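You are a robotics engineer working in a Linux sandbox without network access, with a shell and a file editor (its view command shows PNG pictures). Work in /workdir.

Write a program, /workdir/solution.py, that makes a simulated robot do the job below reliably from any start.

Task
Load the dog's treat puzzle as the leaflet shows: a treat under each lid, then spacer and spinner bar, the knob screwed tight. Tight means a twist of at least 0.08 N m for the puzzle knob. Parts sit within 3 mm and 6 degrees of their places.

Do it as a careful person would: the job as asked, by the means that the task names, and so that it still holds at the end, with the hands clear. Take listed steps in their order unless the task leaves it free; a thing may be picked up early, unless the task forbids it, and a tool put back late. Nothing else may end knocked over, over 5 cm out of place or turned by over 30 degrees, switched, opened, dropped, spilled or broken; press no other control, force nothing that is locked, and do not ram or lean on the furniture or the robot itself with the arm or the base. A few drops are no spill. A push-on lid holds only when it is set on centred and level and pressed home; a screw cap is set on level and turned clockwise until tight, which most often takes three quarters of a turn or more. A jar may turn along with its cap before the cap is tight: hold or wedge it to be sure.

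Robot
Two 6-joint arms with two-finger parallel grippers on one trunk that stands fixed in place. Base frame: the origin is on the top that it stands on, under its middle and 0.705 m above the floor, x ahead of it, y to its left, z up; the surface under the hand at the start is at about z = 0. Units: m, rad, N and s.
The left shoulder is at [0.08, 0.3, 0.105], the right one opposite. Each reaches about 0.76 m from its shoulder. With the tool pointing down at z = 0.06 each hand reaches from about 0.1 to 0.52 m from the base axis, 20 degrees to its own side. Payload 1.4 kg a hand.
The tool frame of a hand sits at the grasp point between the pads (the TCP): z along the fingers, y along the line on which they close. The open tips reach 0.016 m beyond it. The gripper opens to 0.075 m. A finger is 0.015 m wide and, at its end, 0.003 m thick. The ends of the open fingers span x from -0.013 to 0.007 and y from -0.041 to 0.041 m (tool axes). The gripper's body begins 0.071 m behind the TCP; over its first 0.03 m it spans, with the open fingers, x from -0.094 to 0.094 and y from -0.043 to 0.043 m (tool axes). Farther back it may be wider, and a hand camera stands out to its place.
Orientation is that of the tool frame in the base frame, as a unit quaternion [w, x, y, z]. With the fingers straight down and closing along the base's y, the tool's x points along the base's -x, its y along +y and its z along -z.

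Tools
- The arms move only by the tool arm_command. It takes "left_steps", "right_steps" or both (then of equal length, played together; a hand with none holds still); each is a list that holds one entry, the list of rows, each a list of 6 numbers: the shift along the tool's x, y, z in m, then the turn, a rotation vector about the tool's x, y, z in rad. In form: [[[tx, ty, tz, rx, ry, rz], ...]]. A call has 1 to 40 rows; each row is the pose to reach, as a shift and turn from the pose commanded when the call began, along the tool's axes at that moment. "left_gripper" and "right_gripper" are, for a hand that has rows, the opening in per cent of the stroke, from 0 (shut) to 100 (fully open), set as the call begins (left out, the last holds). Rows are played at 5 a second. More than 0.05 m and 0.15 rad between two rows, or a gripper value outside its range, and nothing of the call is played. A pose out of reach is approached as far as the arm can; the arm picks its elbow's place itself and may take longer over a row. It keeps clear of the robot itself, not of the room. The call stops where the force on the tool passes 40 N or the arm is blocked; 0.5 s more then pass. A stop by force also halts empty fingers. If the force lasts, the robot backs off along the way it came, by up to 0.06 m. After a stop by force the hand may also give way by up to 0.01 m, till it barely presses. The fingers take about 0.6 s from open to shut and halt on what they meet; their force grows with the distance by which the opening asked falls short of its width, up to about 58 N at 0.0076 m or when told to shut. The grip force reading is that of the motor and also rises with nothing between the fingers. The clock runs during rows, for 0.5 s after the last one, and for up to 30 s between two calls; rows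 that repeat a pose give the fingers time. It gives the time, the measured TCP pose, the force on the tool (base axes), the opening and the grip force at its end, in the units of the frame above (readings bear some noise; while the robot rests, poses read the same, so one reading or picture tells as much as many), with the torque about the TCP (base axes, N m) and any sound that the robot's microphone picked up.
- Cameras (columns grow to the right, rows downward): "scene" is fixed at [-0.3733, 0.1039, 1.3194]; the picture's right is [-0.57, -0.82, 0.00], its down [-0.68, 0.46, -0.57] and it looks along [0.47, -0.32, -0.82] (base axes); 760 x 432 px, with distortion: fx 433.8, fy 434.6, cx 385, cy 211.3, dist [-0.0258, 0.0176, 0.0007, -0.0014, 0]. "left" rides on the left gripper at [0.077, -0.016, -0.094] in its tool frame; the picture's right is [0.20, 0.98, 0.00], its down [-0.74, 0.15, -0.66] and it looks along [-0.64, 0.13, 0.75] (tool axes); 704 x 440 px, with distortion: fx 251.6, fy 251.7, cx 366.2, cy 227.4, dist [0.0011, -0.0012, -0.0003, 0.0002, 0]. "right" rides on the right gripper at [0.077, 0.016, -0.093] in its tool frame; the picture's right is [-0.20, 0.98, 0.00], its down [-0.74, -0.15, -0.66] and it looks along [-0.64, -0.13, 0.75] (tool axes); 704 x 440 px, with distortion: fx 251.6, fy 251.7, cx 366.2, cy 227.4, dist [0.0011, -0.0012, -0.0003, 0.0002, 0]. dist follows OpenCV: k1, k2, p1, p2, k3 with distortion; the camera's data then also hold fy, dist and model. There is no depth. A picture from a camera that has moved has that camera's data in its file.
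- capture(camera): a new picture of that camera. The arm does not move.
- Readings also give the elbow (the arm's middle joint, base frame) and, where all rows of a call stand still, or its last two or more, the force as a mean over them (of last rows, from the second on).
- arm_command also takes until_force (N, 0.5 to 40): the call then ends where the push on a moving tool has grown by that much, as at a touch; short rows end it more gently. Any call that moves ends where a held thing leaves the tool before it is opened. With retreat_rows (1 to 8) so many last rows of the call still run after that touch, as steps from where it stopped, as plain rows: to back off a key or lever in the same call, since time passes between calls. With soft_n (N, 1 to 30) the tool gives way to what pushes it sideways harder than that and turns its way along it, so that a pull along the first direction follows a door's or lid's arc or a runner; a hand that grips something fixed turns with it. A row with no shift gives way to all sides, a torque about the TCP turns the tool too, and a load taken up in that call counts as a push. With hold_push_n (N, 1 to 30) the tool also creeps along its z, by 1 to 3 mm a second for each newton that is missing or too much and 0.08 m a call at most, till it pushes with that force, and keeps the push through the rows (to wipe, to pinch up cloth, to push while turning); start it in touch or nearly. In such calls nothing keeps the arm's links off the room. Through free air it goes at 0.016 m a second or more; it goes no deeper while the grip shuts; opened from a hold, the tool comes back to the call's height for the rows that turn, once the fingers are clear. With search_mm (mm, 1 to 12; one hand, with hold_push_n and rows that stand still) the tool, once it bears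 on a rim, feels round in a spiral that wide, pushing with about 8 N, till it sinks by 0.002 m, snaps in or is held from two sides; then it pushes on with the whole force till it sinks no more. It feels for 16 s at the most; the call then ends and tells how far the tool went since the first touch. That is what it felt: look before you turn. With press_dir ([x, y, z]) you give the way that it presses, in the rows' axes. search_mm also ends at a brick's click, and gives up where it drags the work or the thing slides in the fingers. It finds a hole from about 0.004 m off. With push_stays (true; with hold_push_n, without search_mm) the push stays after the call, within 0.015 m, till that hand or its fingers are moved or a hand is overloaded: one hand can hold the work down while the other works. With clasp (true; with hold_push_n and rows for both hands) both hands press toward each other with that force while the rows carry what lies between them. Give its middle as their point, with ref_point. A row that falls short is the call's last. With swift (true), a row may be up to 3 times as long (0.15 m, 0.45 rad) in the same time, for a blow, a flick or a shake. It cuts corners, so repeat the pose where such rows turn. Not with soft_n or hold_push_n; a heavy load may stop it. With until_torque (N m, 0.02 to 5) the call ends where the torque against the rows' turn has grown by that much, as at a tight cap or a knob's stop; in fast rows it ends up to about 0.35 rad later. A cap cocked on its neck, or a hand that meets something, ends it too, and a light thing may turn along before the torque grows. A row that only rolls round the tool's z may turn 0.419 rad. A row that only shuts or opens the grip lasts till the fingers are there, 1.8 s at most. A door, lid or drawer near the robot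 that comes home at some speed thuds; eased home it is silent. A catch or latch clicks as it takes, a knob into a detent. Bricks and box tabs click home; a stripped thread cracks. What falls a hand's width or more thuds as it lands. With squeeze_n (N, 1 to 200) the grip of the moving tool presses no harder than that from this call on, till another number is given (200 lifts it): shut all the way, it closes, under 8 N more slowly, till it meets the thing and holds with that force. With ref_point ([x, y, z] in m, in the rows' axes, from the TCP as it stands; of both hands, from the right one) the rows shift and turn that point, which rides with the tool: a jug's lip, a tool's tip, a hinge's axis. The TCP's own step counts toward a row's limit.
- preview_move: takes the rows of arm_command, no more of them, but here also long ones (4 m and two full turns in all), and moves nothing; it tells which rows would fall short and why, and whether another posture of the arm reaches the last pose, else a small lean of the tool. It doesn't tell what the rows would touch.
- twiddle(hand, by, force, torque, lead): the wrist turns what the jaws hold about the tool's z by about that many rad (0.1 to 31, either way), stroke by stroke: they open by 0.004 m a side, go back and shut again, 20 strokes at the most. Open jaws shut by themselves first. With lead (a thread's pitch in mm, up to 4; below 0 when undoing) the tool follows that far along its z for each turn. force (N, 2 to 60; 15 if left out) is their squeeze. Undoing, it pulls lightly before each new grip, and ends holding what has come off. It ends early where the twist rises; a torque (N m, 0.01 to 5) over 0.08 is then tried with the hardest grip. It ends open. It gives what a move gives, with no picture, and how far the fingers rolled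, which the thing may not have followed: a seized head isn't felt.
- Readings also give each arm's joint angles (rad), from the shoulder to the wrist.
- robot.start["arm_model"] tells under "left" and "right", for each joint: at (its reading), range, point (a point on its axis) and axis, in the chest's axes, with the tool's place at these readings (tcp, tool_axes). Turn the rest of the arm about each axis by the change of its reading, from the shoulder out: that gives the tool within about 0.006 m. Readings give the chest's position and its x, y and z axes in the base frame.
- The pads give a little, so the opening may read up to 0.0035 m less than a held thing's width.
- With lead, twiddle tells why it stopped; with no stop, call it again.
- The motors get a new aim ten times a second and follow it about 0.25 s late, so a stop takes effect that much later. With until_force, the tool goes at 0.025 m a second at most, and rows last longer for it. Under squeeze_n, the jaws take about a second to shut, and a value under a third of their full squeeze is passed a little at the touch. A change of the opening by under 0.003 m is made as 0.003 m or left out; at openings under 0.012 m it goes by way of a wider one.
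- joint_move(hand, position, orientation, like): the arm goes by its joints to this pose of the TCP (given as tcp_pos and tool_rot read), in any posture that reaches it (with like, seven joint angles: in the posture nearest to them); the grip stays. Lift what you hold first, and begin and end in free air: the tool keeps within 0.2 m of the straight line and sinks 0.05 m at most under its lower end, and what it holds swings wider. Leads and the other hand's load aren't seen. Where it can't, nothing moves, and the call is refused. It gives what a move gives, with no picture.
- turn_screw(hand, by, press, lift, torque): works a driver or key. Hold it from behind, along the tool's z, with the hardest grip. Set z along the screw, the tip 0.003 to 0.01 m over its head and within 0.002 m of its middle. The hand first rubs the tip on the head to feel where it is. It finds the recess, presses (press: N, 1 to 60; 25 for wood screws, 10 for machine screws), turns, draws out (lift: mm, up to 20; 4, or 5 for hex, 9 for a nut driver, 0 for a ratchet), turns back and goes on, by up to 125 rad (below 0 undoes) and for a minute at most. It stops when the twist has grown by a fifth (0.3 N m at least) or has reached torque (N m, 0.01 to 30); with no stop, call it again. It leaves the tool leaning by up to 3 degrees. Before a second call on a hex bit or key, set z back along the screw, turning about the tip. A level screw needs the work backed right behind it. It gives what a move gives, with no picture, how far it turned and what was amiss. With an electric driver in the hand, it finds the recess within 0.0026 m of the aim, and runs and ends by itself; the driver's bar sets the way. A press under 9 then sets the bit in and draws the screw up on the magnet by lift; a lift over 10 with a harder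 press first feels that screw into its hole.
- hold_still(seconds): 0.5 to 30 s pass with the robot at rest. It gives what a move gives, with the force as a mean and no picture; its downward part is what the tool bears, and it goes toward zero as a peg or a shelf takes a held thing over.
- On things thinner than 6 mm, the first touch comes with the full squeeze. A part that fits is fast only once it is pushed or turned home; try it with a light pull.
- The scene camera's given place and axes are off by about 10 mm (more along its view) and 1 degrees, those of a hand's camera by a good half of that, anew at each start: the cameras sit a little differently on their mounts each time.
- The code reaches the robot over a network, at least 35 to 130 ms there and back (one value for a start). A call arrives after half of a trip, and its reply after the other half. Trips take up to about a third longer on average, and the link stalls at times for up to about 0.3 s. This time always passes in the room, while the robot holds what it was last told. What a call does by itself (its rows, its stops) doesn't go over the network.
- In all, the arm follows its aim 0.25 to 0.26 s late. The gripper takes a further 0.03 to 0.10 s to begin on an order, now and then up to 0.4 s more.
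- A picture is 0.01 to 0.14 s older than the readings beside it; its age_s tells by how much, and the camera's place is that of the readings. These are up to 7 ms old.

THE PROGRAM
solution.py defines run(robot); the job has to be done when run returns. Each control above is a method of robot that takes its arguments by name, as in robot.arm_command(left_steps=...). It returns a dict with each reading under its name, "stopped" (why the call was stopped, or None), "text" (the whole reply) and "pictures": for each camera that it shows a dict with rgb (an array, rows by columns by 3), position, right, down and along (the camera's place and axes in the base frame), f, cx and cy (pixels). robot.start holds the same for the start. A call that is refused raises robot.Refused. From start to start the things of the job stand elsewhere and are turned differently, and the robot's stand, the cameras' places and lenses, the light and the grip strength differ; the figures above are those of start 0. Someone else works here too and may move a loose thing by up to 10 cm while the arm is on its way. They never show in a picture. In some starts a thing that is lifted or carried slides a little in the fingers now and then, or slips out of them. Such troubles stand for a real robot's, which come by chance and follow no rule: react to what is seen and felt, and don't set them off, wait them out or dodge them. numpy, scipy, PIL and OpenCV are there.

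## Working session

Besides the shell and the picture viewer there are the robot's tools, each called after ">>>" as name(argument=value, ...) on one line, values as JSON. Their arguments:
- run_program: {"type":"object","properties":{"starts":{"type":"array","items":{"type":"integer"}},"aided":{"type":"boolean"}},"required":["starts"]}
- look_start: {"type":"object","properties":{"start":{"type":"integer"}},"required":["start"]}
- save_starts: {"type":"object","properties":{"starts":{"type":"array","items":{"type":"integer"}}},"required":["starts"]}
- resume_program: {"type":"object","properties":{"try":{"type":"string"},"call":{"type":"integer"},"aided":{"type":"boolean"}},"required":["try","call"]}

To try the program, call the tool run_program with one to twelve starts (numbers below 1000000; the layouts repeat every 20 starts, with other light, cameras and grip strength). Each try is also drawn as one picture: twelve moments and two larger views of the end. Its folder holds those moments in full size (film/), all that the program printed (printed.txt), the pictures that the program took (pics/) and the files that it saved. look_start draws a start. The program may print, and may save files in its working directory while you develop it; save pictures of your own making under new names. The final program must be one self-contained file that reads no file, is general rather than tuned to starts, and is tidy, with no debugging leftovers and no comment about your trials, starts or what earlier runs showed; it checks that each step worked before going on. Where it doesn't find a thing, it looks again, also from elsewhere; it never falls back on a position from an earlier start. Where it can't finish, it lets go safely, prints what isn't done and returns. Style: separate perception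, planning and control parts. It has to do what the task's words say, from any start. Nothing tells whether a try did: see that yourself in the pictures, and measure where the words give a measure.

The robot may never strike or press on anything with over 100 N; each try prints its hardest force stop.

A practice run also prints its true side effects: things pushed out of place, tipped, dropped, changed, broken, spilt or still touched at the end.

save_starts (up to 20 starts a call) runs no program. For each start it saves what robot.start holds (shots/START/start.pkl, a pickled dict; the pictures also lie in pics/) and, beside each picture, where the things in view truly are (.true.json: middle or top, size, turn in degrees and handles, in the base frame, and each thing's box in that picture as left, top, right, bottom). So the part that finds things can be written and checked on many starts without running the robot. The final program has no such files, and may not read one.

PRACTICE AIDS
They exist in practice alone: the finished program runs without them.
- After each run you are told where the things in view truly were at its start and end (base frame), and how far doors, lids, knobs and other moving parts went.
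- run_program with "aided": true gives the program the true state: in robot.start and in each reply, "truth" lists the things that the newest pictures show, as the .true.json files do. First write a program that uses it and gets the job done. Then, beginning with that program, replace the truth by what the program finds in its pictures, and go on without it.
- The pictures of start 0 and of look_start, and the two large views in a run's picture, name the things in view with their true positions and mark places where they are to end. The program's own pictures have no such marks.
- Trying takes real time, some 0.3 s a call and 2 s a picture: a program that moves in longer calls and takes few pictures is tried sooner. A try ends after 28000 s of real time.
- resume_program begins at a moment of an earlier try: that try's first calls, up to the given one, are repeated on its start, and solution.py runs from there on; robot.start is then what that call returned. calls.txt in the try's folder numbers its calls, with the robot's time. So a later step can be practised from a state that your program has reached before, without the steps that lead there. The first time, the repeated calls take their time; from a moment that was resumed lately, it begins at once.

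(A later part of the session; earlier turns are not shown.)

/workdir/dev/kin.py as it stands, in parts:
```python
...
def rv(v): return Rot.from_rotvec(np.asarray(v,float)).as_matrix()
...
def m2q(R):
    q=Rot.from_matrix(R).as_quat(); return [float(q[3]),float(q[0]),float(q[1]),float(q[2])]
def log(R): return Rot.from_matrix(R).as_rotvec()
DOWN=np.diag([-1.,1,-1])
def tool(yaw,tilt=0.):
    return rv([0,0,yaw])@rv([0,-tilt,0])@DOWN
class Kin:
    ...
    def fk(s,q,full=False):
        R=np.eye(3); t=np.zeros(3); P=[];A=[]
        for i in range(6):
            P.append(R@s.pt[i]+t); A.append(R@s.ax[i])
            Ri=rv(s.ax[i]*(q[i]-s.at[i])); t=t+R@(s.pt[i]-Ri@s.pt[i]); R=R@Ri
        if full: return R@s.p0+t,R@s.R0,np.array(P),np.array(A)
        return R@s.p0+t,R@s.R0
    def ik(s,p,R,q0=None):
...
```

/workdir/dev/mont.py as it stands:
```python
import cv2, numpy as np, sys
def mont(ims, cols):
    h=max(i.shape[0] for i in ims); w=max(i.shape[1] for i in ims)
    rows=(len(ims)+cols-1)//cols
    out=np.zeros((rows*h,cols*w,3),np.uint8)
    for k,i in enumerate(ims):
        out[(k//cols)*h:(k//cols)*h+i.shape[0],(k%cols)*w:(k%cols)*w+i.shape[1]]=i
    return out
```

>>> run_program(starts=[0], aided=true)

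```text
start 0: the program ran to its end; ended at 30 s after 36 calls; force stops 0; side effects: none; picture: runs/002_start0/film.png
truly, at the start (base frame, m): round lid middle [0.397, 0.13, 0.027], turned -90.0 degrees; dog treat middle [0.235, -0.508, 0.018], turned 61.0 degrees; square lid middle [0.317, 0.244, 0.027], turned -150.0 degrees; dog treat middle [0.227, -0.44, 0.018], turned -28.0 degrees; triangular lid middle [0.179, 0.157, 0.02], turned 121.0 degrees; dog treat middle [0.334, -0.457, 0.018], turned -71.0 degrees; hexagonal lid middle [0.559, 0.229, 0.023], turned 75.0 degrees; dog treat middle [0.371, -0.414, 0.018], turned -144.0 degrees; wooden spacer middle [0.364, -0.329, 0.018], turned 50.0 degrees; spinner bar middle [0.463, 0.309, 0.017], turned 108.0 degrees; puzzle knob middle [0.354, -0.627, 0.017], turned -78.0 degrees; puzzle lid board middle [0.377, 0.185, 0.005], turned -90.0 degrees; treat puzzle middle [0.317, -0.16, 0.049], turned -90.0 degrees; puzzle leaflet middle [0.537, -0.16, 0.133], turned -90.0 degrees; dog treat board middle [0.377, -0.505, 0.005], turned -90.0 degrees; coffee pad middle [0.4, -0.725, 0.018], turned 0.0 degrees
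truly, at the end (base frame, m): round lid middle [0.397, 0.13, 0.027], turned -90.0 degrees; dog treat middle [0.235, -0.508, 0.018], turned 61.0 degrees; square lid middle [0.317, 0.244, 0.027], turned -150.0 degrees; dog treat middle [0.227, -0.44, 0.018], turned -28.0 degrees; triangular lid middle [0.179, 0.157, 0.02], turned 121.0 degrees; dog treat middle [0.334, -0.457, 0.018], turned -71.0 degrees; hexagonal lid middle [0.559, 0.229, 0.023], turned 75.0 degrees; dog treat middle [0.371, -0.414, 0.018], turned -144.0 degrees; wooden spacer middle [0.364, -0.329, 0.018], turned 50.0 degrees; spinner bar middle [0.463, 0.309, 0.017], turned 108.0 degrees; puzzle knob middle [0.354, -0.627, 0.017], turned -78.0 degrees; dog treat board middle [0.377, -0.505, 0.005], turned -90.0 degrees; puzzle lid board middle [0.377, 0.185, 0.005], turned -90.0 degrees; coffee pad middle [0.4, -0.725, 0.018], turned 0.0 degrees; coffee pad middle [0.4, -0.725, 0.006], turned 0.0 degrees; coffee dripper middle [0.507, -0.778, 0.159], turned 170.0 degrees
truly, parts that move: coffee mill drawer slides from 0 (shut) to 75 (open) mm: 0 at the start, 0 to 0 on the way, 0 at the end
, 'right_tool_rot', 'right_wrist_force', 'right_wrist_torque', 'right_gripper_width', 'right_finger_force', 'right_joint angles', 'right_elbow', "right joints allow a turn about the tool's z of", 'chest position', 'chest axes', 'truth', 'pictures'])
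2.0961649417877197 taken dict_keys(['stopped', 'text', 'taken', 'truth', 'pictures'])
right goto [ 0.33 -0.16  0.14] -> [0.331, -0.1628, 0.143] ang err [-0.3 -1.5  0.1] F [-8.3, -6.6, -4.4] None t 2.8 real 5.03 []
right goto [ 0.3  -0.16  0.17] -> [0.3022, -0.1589, 0.1621] ang err [-0.7  1.4 -0.2] F [1.7, -0.2, -3.2] None t 3.9 real 4.63 []
right goto [ 0.4  -0.16  0.12] -> [0.3955, -0.159, 0.1307] ang err [ 0.6 -1.  -0.5] F [-11.6, -3.0, -4.9] None t 5.3 real 6.35 []
right goto [ 0.44 -0.08  0.16] -> [0.4344, -0.0974, 0.1522] ang err [1.7 1.5 0.5] F [6.6, 2.6, 4.7] None t 6.8 real 6.12 []
right goto [ 0.46 -0.08  0.24] -> [0.4367, -0.0957, 0.1567] ang err [ 1.4 11.7  0.7] F [3.2, 1.4, 1.5] None t 7.8 real 4.55 []
right goto [ 0.46 -0.24  0.24] -> [0.4592, -0.2392, 0.2324] ang err [-1.   1.4 -0.7] F [-5.8, -0.6, -6.5] None t 9.7 real 7.14 []
right goto [ 0.44 -0.24  0.16] -> [0.4382, -0.2409, 0.1657] ang err [-0.4 -0.1  0.1] F [-1.6, 0.0, -1.1] None t 10.9 real 4.53 []
right goto [ 0.38 -0.33  0.08] -> [0.3812, -0.3297, 0.0804] ang err [0.2 0.  0. ] F [2.1, 0.0, 0.3] None t 12.6 real 7.0 []
right goto [ 0.37 -0.5   0.15] -> [0.3706, -0.4861, 0.1456] ang err [-0.5 -1.5  3.1] F [-7.5, 4.0, -3.5] None t 14.6 real 7.53 []
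right goto [ 0.36  -0.625  0.06 ] -> [0.3596, -0.6225, 0.0611] ang err [-0.2 -0.2 -0.7] F [-4.4, 4.8, -1.3] None t 16.5 real 7.05 []
right goto [ 0.33 -0.5   0.15] -> [0.3315, -0.5072, 0.1449] ang err [0.8 0.6 0.4] F [5.5, -4.6, 1.3] None t 18.3 real 7.34 []
left goto [0.33  0.245 0.07 ] -> [0.3302, 0.2456, 0.0691] ang err [-0.2  0.7 -0.3] F [9.0, 0.6, 1.7] None t 19.8 real 5.53 []
left goto [0.36  0.245 0.07 ] -> [0.3568, 0.2427, 0.0716] ang err [-0.3 -0.8  0.2] F [-8.0, 0.9, -2.6] None t 20.8 real 4.4 []
left goto [0.46 0.3  0.07] -> [0.4622, 0.2993, 0.0732] ang err [ 0.1 -0.6  0.1] F [-13.0, -0.8, -3.7] None t 22.4 real 5.43 []
left goto [0.46 0.3  0.07] -> [0.4593, 0.3046, 0.0619] ang err [0.4 1.6 0.9] F [9.6, -0.8, 1.1] None t 25.6 real 12.78 []
left goto [0.3  0.2  0.15] -> [0.3043, 0.1994, 0.1493] ang err [-0.7 -1.4 -1. ] F [8.0, -1.8, 2.3] None t 27.7 real 7.18 []
left goto [0.18  0.157 0.07 ] -> [0.1741, 0.1599, 0.0741] ang err [ 0.7  1.1 -0.1] F [3.7, -1.1, 1.3] None t 29.5 real 5.58 []
```

```bash
cd /workdir; ls runs/002_start0 runs/002_start0/pics; head -c 3500 runs/002_start0/printed.txt; head -5 runs/002_start0/calls.txt
python3 -c "
import sys; sys.path.insert(0,'dev')
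from mont import *
import pickle
L=pickle.load(open('runs/002_start0/log.pkl','rb'))
ims=[list(r['pictures'].values())[0]['rgb'][:,:,::-1].copy() for n,r in L]
for i,im in enumerate(ims): cv2.putText(im,str(i),(10,30),0,1,(0,255,255),2)
cv2.imwrite('view/a.png',mont([cv2.rotate(ims[i],cv2.ROTATE_180) for i in [1,3,4,5,6,7]],2))
cv2.imwrite('view/b.png',mont([ims[i] for i in [8,10,12,14,15,17]],2))
"
```

```text
runs/002_start0:
calls.txt
film
film.png
log.pkl
pics
printed.txt
solution.py

runs/002_start0/pics:
000_left.json
000_left.png
000_right.json
000_right.png
000_scene.json
000_scene.png
002_right.json
002_right.png
004_right.json
004_right.png
006_right.json
006_right.png
009_right.json
009_right.png
011_right.json
011_right.png
013_right.json
013_right.png
015_right.json
015_right.png
018_right.json
018_right.png
020_right.json
020_right.png
022_right.json
022_right.png
025_right.json
025_right.png
027_right.json
027_right.png
029_left.json
029_left.png
031_left.json
031_left.png
034_left.json
034_left.png
036_left.json
036_left.png
039_left.json
039_left.png
041_left.json
041_left.png
['Refused', 'start']
right goto [ 0.33 -0.22  0.2 ] -> [0.3303, -0.2205, 0.1985] ang err [0.2 0.8 0.3] F [-1.6, -1.9, -1.8] None t 1.6 real 5.73 []
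time: 1.6
left_tcp_pos: [0.3927, 0.2941, 0.1171]
left_tool_rot: [-0.016, 0.0, 1.0, -0.006]
left_wrist_force: [-0.7, 0.0, -0.4]
left_wrist_torque: [-0.05, 0.0, -0.01]
left_gripper_width: 0.075
left_finger_force: 0.0
left_joint angles: [0.01, 0.438, 0.0, 1.326, 1.408, 1.559, 0.01]
left_elbow: [0.192, 0.2989, 0.344]
right_tcp_pos: [0.3303, -0.2205, 0.1985]
right_tool_rot: [0.143, -0.002, 0.99, 0.002]
right_wrist_force: [-1.6, -1.9, -1.8]
right_wrist_torque: [0.08, -0.05, 0.1]
right_gripper_width: 0.075
right_finger_force: 0.1
right_joint angles: [0.29, -0.019, 0.0, 1.538, 1.346, 1.646, 0.274]
right_elbow: [0.075, -0.2961, 0.3689]
right joints allow a turn about the tool's z of: [1.745, -2.443]
chest position: [0.0001, -0.0001, 0.1049]
chest axes: [[1.0, 0.0, 0.0], [0.0, 1.0, 0.0], [0.0, 0.0, 1.0]]
dict_keys(['stopped', 'text', 'time', 'left_tcp_pos', 'left_tool_rot', 'left_wrist_force', 'left_wrist_torque', 'left_gripper_width', 'left_finger_force', 'left_joint angles', 'left_elbow', 'right_tcp_pos', 'right_tool_rot', 'right_wrist_force', 'right_wrist_torque', 'right_gripper_width', 'right_finger_force', 'right_joint angles', 'right_elbow', "right joints allow a turn about the tool's z of", 'chest position', 'chest axes', 'truth', 'pictures'])
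2.0961649417877197 taken dict_keys(['stopped', 'text', 'taken', 'truth', 'pictures'])
right goto [ 0.33 -0.16  0.14] -> [0.331, -0.1628, 0.143] ang err [-0.3 -1.5  0.1] F [-8.3, -6.6, -4.4] None t 2.8 real 5.03 []
right goto [ 0.3  -0.16  0.17] -> [0.3022, -0.1589, 0.1621] ang err [-0.7  1.4 -0.2] F [1.7, -0.2, -3.2] None t 3.9 real 4.63 []
right goto [ 0.4  -0.16  0.12] -> [0.3955, -0.159, 0.1307] ang err [ 0.6 -1.  -0.5] F [-11.6, -3.0, -4.9] None t 5.3 real 6.35 []
right goto [ 0.44 -0.08  0.16] -> [0.4344, -0.0974, 0.1522] ang err [1.7 1.5 0.5] F [6.6, 2.6, 4.7] None t 6.8 real 6.12 []
right goto [ 0.46 -0.08  0.24] -> [0.4367, -0.0957, 0.1567] ang err [ 1.4 11.7  0.7] F [3.2, 1.4, 1.5] None t 7.8 real 4.55 []
right goto [ 0.46 -0.24  0.24] -> [0.4592, -0.2392, 0.2324] ang err [-1.   1.4 -0.7] F [-5.8, -0.6, -6.5] None t 9.7 real 7.14 []
right goto [ 0.44 -0.24  0.16] -> [0.4382, -0.2409, 0.1657] ang err [-0.4 -0.1  0.1] F [-1.6, 0.0, -1.1] None t 10.9 real 4.53 []
right goto [ 0.38 -0.33  0.08] -> [0.3812, -0.3297, 0.0804] ang err [0.2 0.  0. ] F [2.1, 0.0, 0.3] None t 12.6 real 7.0 []
right goto [ 0.37 -0.5   0.15] -> [0.3706, -0.4861, 0.1456] ang err [-0.5 -1.5  3.1] F [-7.5, 4.0, -3.5] None t 14.6 real 7.53 []
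right goto [ 0.36  -0.625  0.06 ] -> [0.3596, -0.6225, 0.0611] ang err [-0.2 -0.2 -0.7] F [-4.4, 4.8, -1.3] None t 16.5 real 7.05 []
right goto [ 0.33 -0.5   0.15] -> [0.3315, -0.5072, 0.1449] ang err [0.8 0.6 0.4] F [5.5, -4.6, 1.3] None t 18.3 real 7.34 []
left goto [0.33  0.245 0.07 ] -> [0.3302, 0.2456, 0.0691] ang err [-0.2  0.7 -0.3] F [9.0, 0.6, 1.7] None t 19.8 real 5.53 []
left goto [0.36  0.245 0.07 ] -> [0.3568, 0.2427, 0.0716] ang err [-0.3 -0.8  0.2] F [-8.0, 0.9, -2.6] None t 20.8 real 4.4 []
left goto [0.46 0.3  0.07] -> [0.4622, 0.2993, 0.0732] ang err [ 0.1 -0.6  0.1] F [-13.0, -0.8, -3.7] None t 22.4 real 5.43 []
left goto [0.46 0.3  0.07] -> [0.4593, 0.3046, 0.0619] ang err [0.4 1.6 0.9] F [9.6, -0.8, 1.1] None t 25.6 real 12.78 []
left goto [0.3  0.2  0.15] -> [0.3043, 0.1994, 0.1493] ang err [-0.7 -1.4 -1. ] F [8.0, -1.81 1.6 s arm_command
2 1.6 s capture
3 2.8 s arm_command
4 2.9 s capture
5 3.9 s arm_command
```

View /workdir/view/a.png

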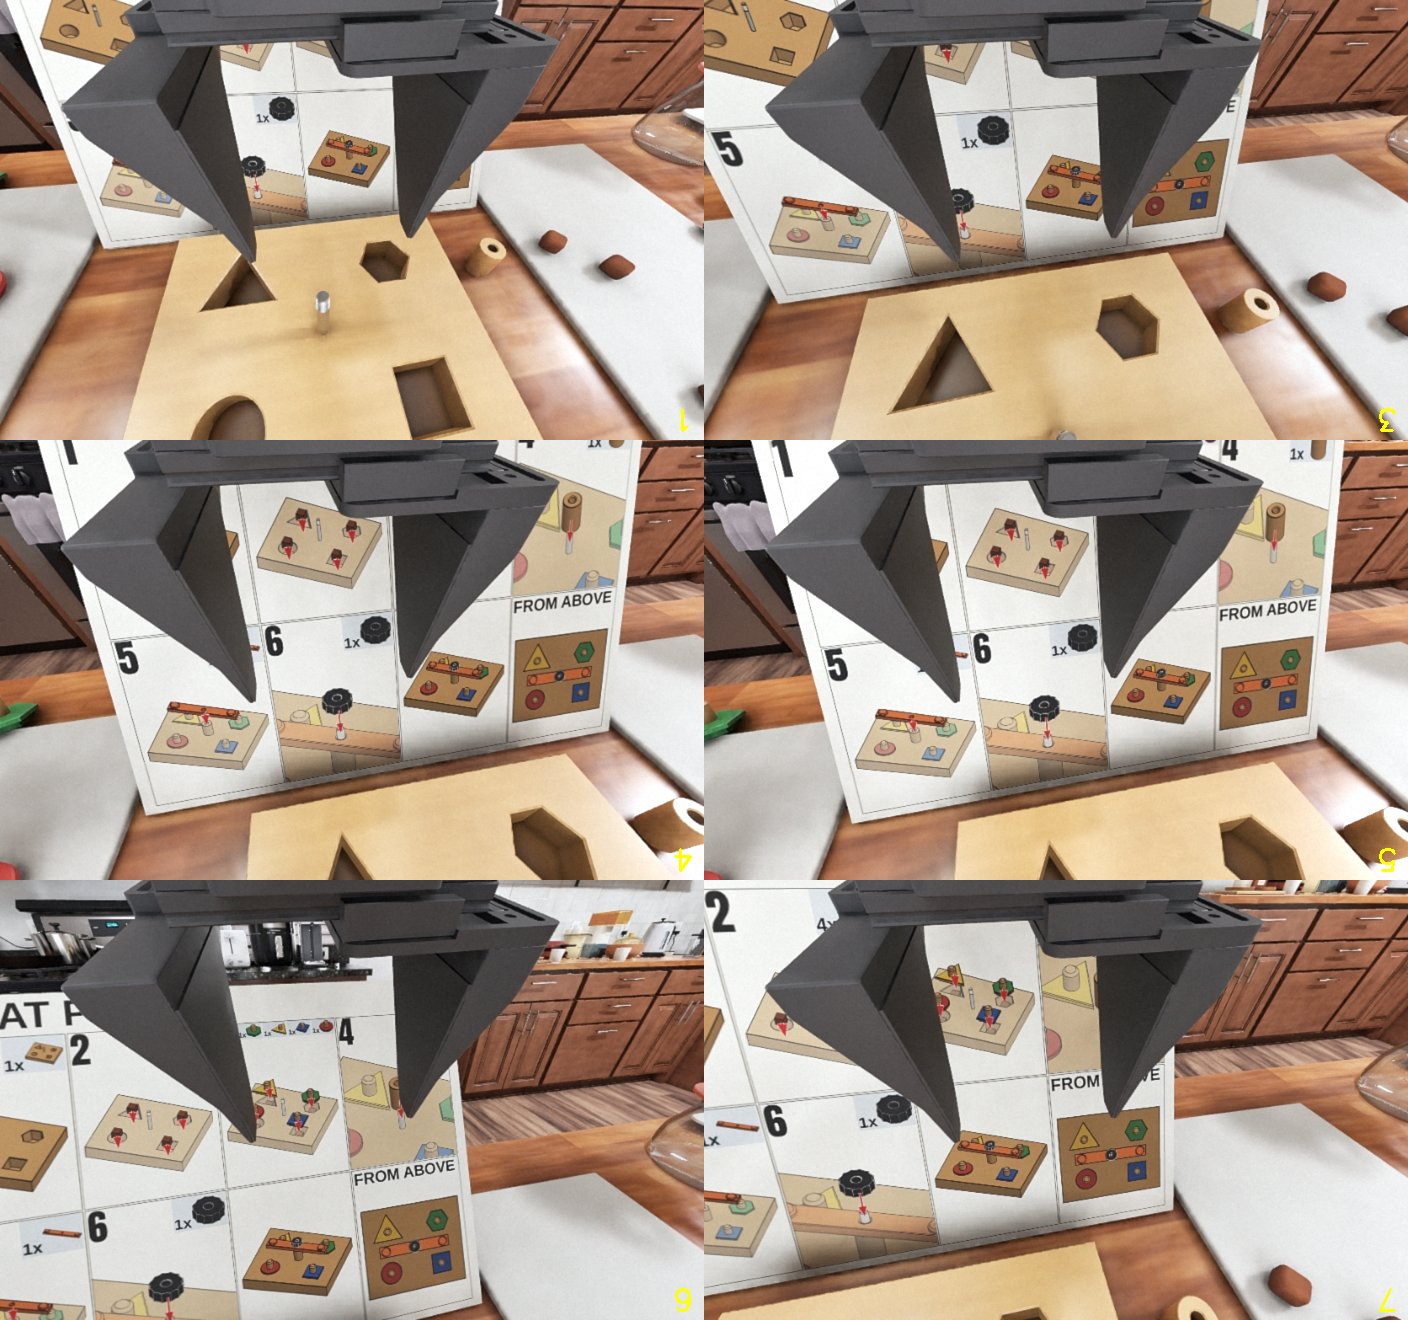

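View /workdir/view/b.png

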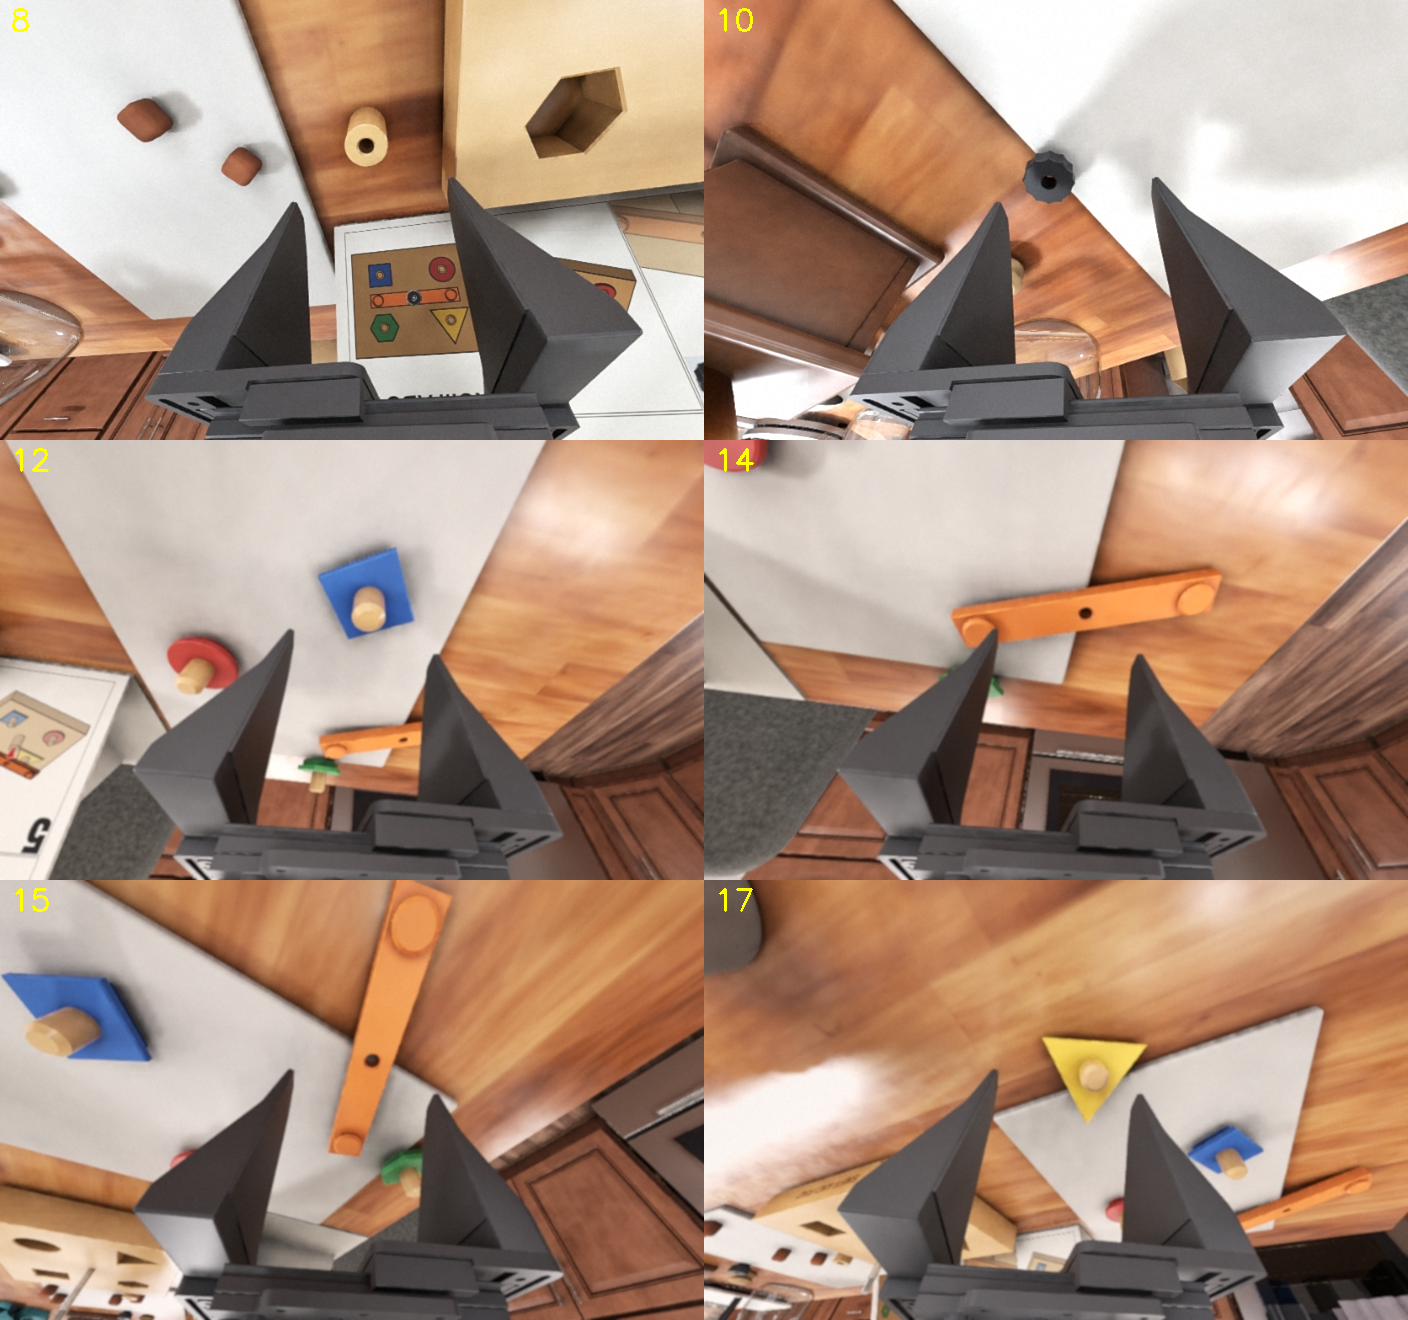

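```bash
cd /workdir; python3 -c "
import sys; sys.path.insert(0,'dev')
from mont import *
import pickle
L=pickle.load(open('runs/002_start0/log.pkl','rb'))
ims=[list(r['pictures'].values())[0]['rgb'][:,:,::-1].copy() for n,r in L]
def z(i,x,y,h=50,rot=True):
    im=ims[i][max(0,y-h):y+h,max(0,x-h):x+h]; im=cv2.resize(im,None,fx=175/h,fy=175/h,interpolation=cv2.INTER_CUBIC)
    return cv2.rotate(im,cv2.ROTATE_180) if rot else im
cv2.imwrite('view/a.png',mont([z(1,381,130,40),z(3,280,115),z(3,465,75,65),z(8,575,110,60),z(8,366,138,40),z(10,345,177,35),z(12,365,155,55),z(12,203,225,45),z(15,78,135,78),z(15,410,50,50),z(12,320,333,25),z(14,490,155,40),z(8,145,120,35),z(17,390,200,55),z(7,296,168,55),z(7,410,172,60)],4))
"
```

```text
(no output)
```

View /workdir/view/a.png

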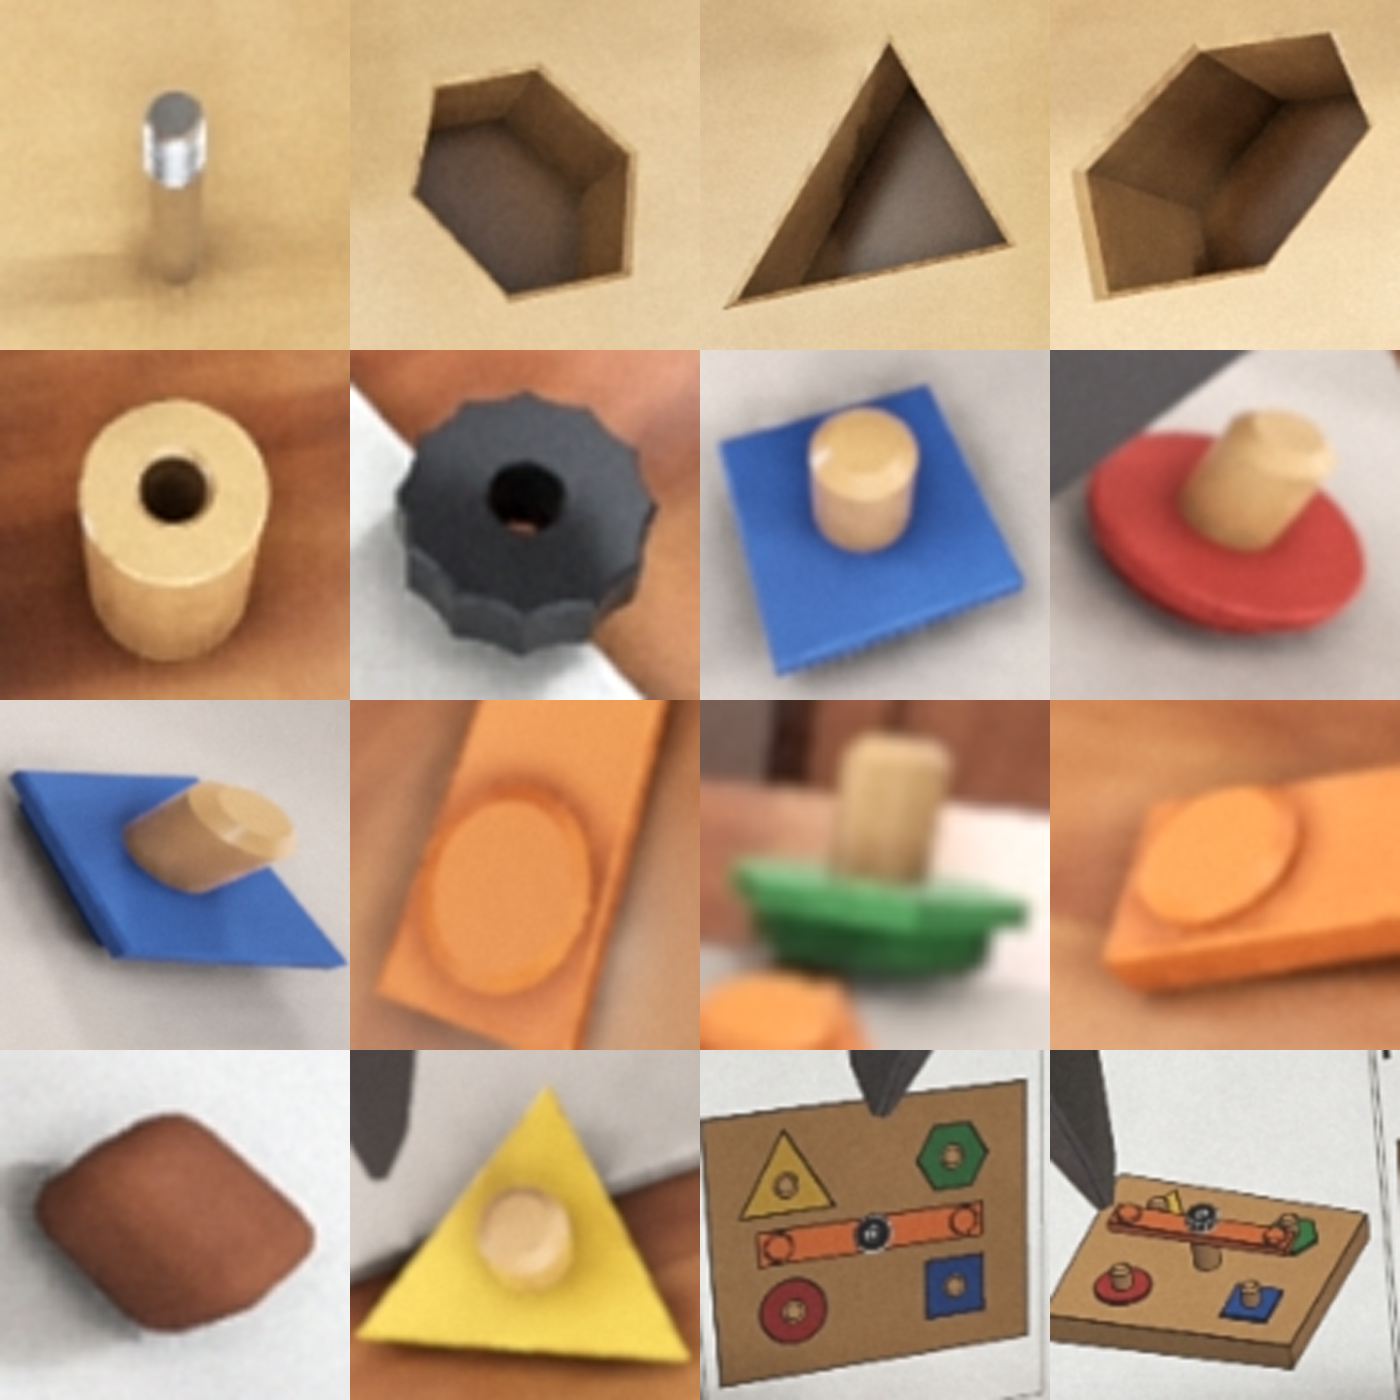

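```bash
cd /workdir; cat > dev/ex2.py <<'EOF'
import pickle,time
class A:
    def __init__(s,robot,side,L):
        s.r=robot; s.side=side; s.k=Kin(robot.start,side); s.st=robot.start; s.L=L; s.cmd=None
    def note(s,name,r,**kw):
        s.st=r
        s.L.append(dict(name=name,side=s.side,cmd=s.cmd,r={k:v for k,v in r.items() if k!='truth'},**kw))
    def jm(s,p,R):
        t=time.time(); t0=s.st['time']
        try: r=s.r.joint_move(hand=s.side,position=[float(x) for x in p],orientation=m2q(R))
        except s.r.Refused as e: print('refused',e); return False
        s.cmd=(np.array(p,float),R); s.note('jm',r); print('jm',np.round(p,3),r[s.side+'_tcp_pos'],r['time']-t0,round(time.time()-t,1),r['text'][:80].replace('\n','|')); return True
    def rows(s,poses,name='rows',grip=None,**kw):
        p0,R0=s.cmd
        rows=[[float(x) for x in np.r_[R0.T@(p-p0),log(R0.T@R)]] for p,R in poses]
        kw[s.side+'_steps']=[rows]
        if grip is not None: kw[s.side+'_gripper']=grip
        r=s.r.arm_command(**kw); s.cmd=poses[-1]; s.note(name,r)
        return r
    def line(s,p,R,step=0.04,**kw):
        p=np.array(p,float); p0,R0=s.cmd; w=log(R0.T@R)
        n=int(max(np.linalg.norm(p-p0)/step,np.linalg.norm(w)/0.13))+1
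        return s.rows([(p0+(p-p0)*(i+1)/n,R0@rv(w*(i+1)/n)) for i in range(n)],**kw)
    def cap(s,name='pic'):
        r=s.r.capture(camera=s.side); s.L.append(dict(name=name,side=s.side,cmd=s.cmd,r=s.st,pic=r['pictures'][s.side]))
def run(robot):
    L=[]
    T={t['name']:t for t in robot.start['truth']}
    print(T.keys())
    lb=T['puzzle lid board']['centre']; C=np.array([lb[0]-0.06,lb[1]-0.345,0])
    try:
      for side in ['right','left']:
        a=A(robot,side,L); base=np.array([0.06,0.3 if side=='left' else -0.3,0])
        d=C-base; az=np.arctan2(d[1],d[0])
        a.jm(np.array(robot.start[side+'_tcp_pos'])+[0,0,0.03],tool(0,0.25))
        a.cap()
        views=[(0,0,0.135,0,0.1),(0.0,0,0.135,0.7,0.05),(0.0,0,0.135,-0.7,0.05),(-0.04,0,0.2,0,0.35),(-0.08,0,0.12,0,0),(-0.06,0,0.12,1.3,0),(-0.06,0,0.12,-1.3,0),(-0.05,0.06,0.12,0,0.3),(-0.05,-0.06,0.12,0.4,0.5),(0,0,0.135,0,0.1)]
        for dr,dt,z,ro,ti in views:
            p=C+rv([0,0,az])@[dr,dt,z]; 
            for extra in [0,0.1,0.2,0.3,0.4]:
                R=rv([0,0,az])@rv([0,-ti-extra,0])@rv([0,0,ro])@DOWN
                q,e=a.k.ik(p,R)
                if e<1e-4 and abs(q[3])<1.5 and q[2]>0.25: break
            else: continue
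            r=a.line(p,R)
            if not r['text'].startswith('time'): print(r['text'][:300])
            a.cap()
        # friction
        p,R=a.cmd; q,e=a.k.ik(p,R)
        sg=np.array([1,-1,1,-1,1,1.])
        amp=np.array([1,1,1,2,2,2.])*0.008
        for k in [-4,-2,0,1,2,3,4,3,2,1,0,-1,-2,-3,-4]:
            a.rows([a.k.fk(q+sg*amp*k)],name='fric')
            if k in(4,-4): a.cap('fricpic')
        a.note('hold',robot.hold_still(seconds=1.0))
        a.rows([a.cmd]*2,grip=30); a.cap('g30')
        a.rows([a.cmd]*2,grip=0); a.cap('g0')
        pv=robot.preview_move(**{side+'_steps':[[[0,0,0.01,0,0,0],[0,0,-0.3,0,0,0]]]}); print(pv)
        if side=='right':
            p=C+[-0.05,0,0.12]; R=tool(az,0); a.line(p,R); p=C+[-0.05,0,0.07]; a.line(p,R); a.cap('pre')
            r=a.line(p-[0,0,0.04],R,step=0.004,until_force=6,name='touch'); print(r['text']); a.cap('touch')
            a.note('hold',robot.hold_still(seconds=0.5)); print(a.st['text'])
            a.cmd=(np.array(a.st[side+'_tcp_pos']),R); a.line(a.cmd[0]+[0,0,0.07],R)
        a.jm(base+[0.25,0,0.14] if side=='left' else base+[0.1,-0.2,0.14],tool(0 if side=='left' else -1.1,0.1)); a.cap()
    finally:
        pickle.dump(L,open('log.pkl','wb'))
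EOF
cat dev/kin.py dev/ex2.py > solution.py
```

```text
(no output)
```

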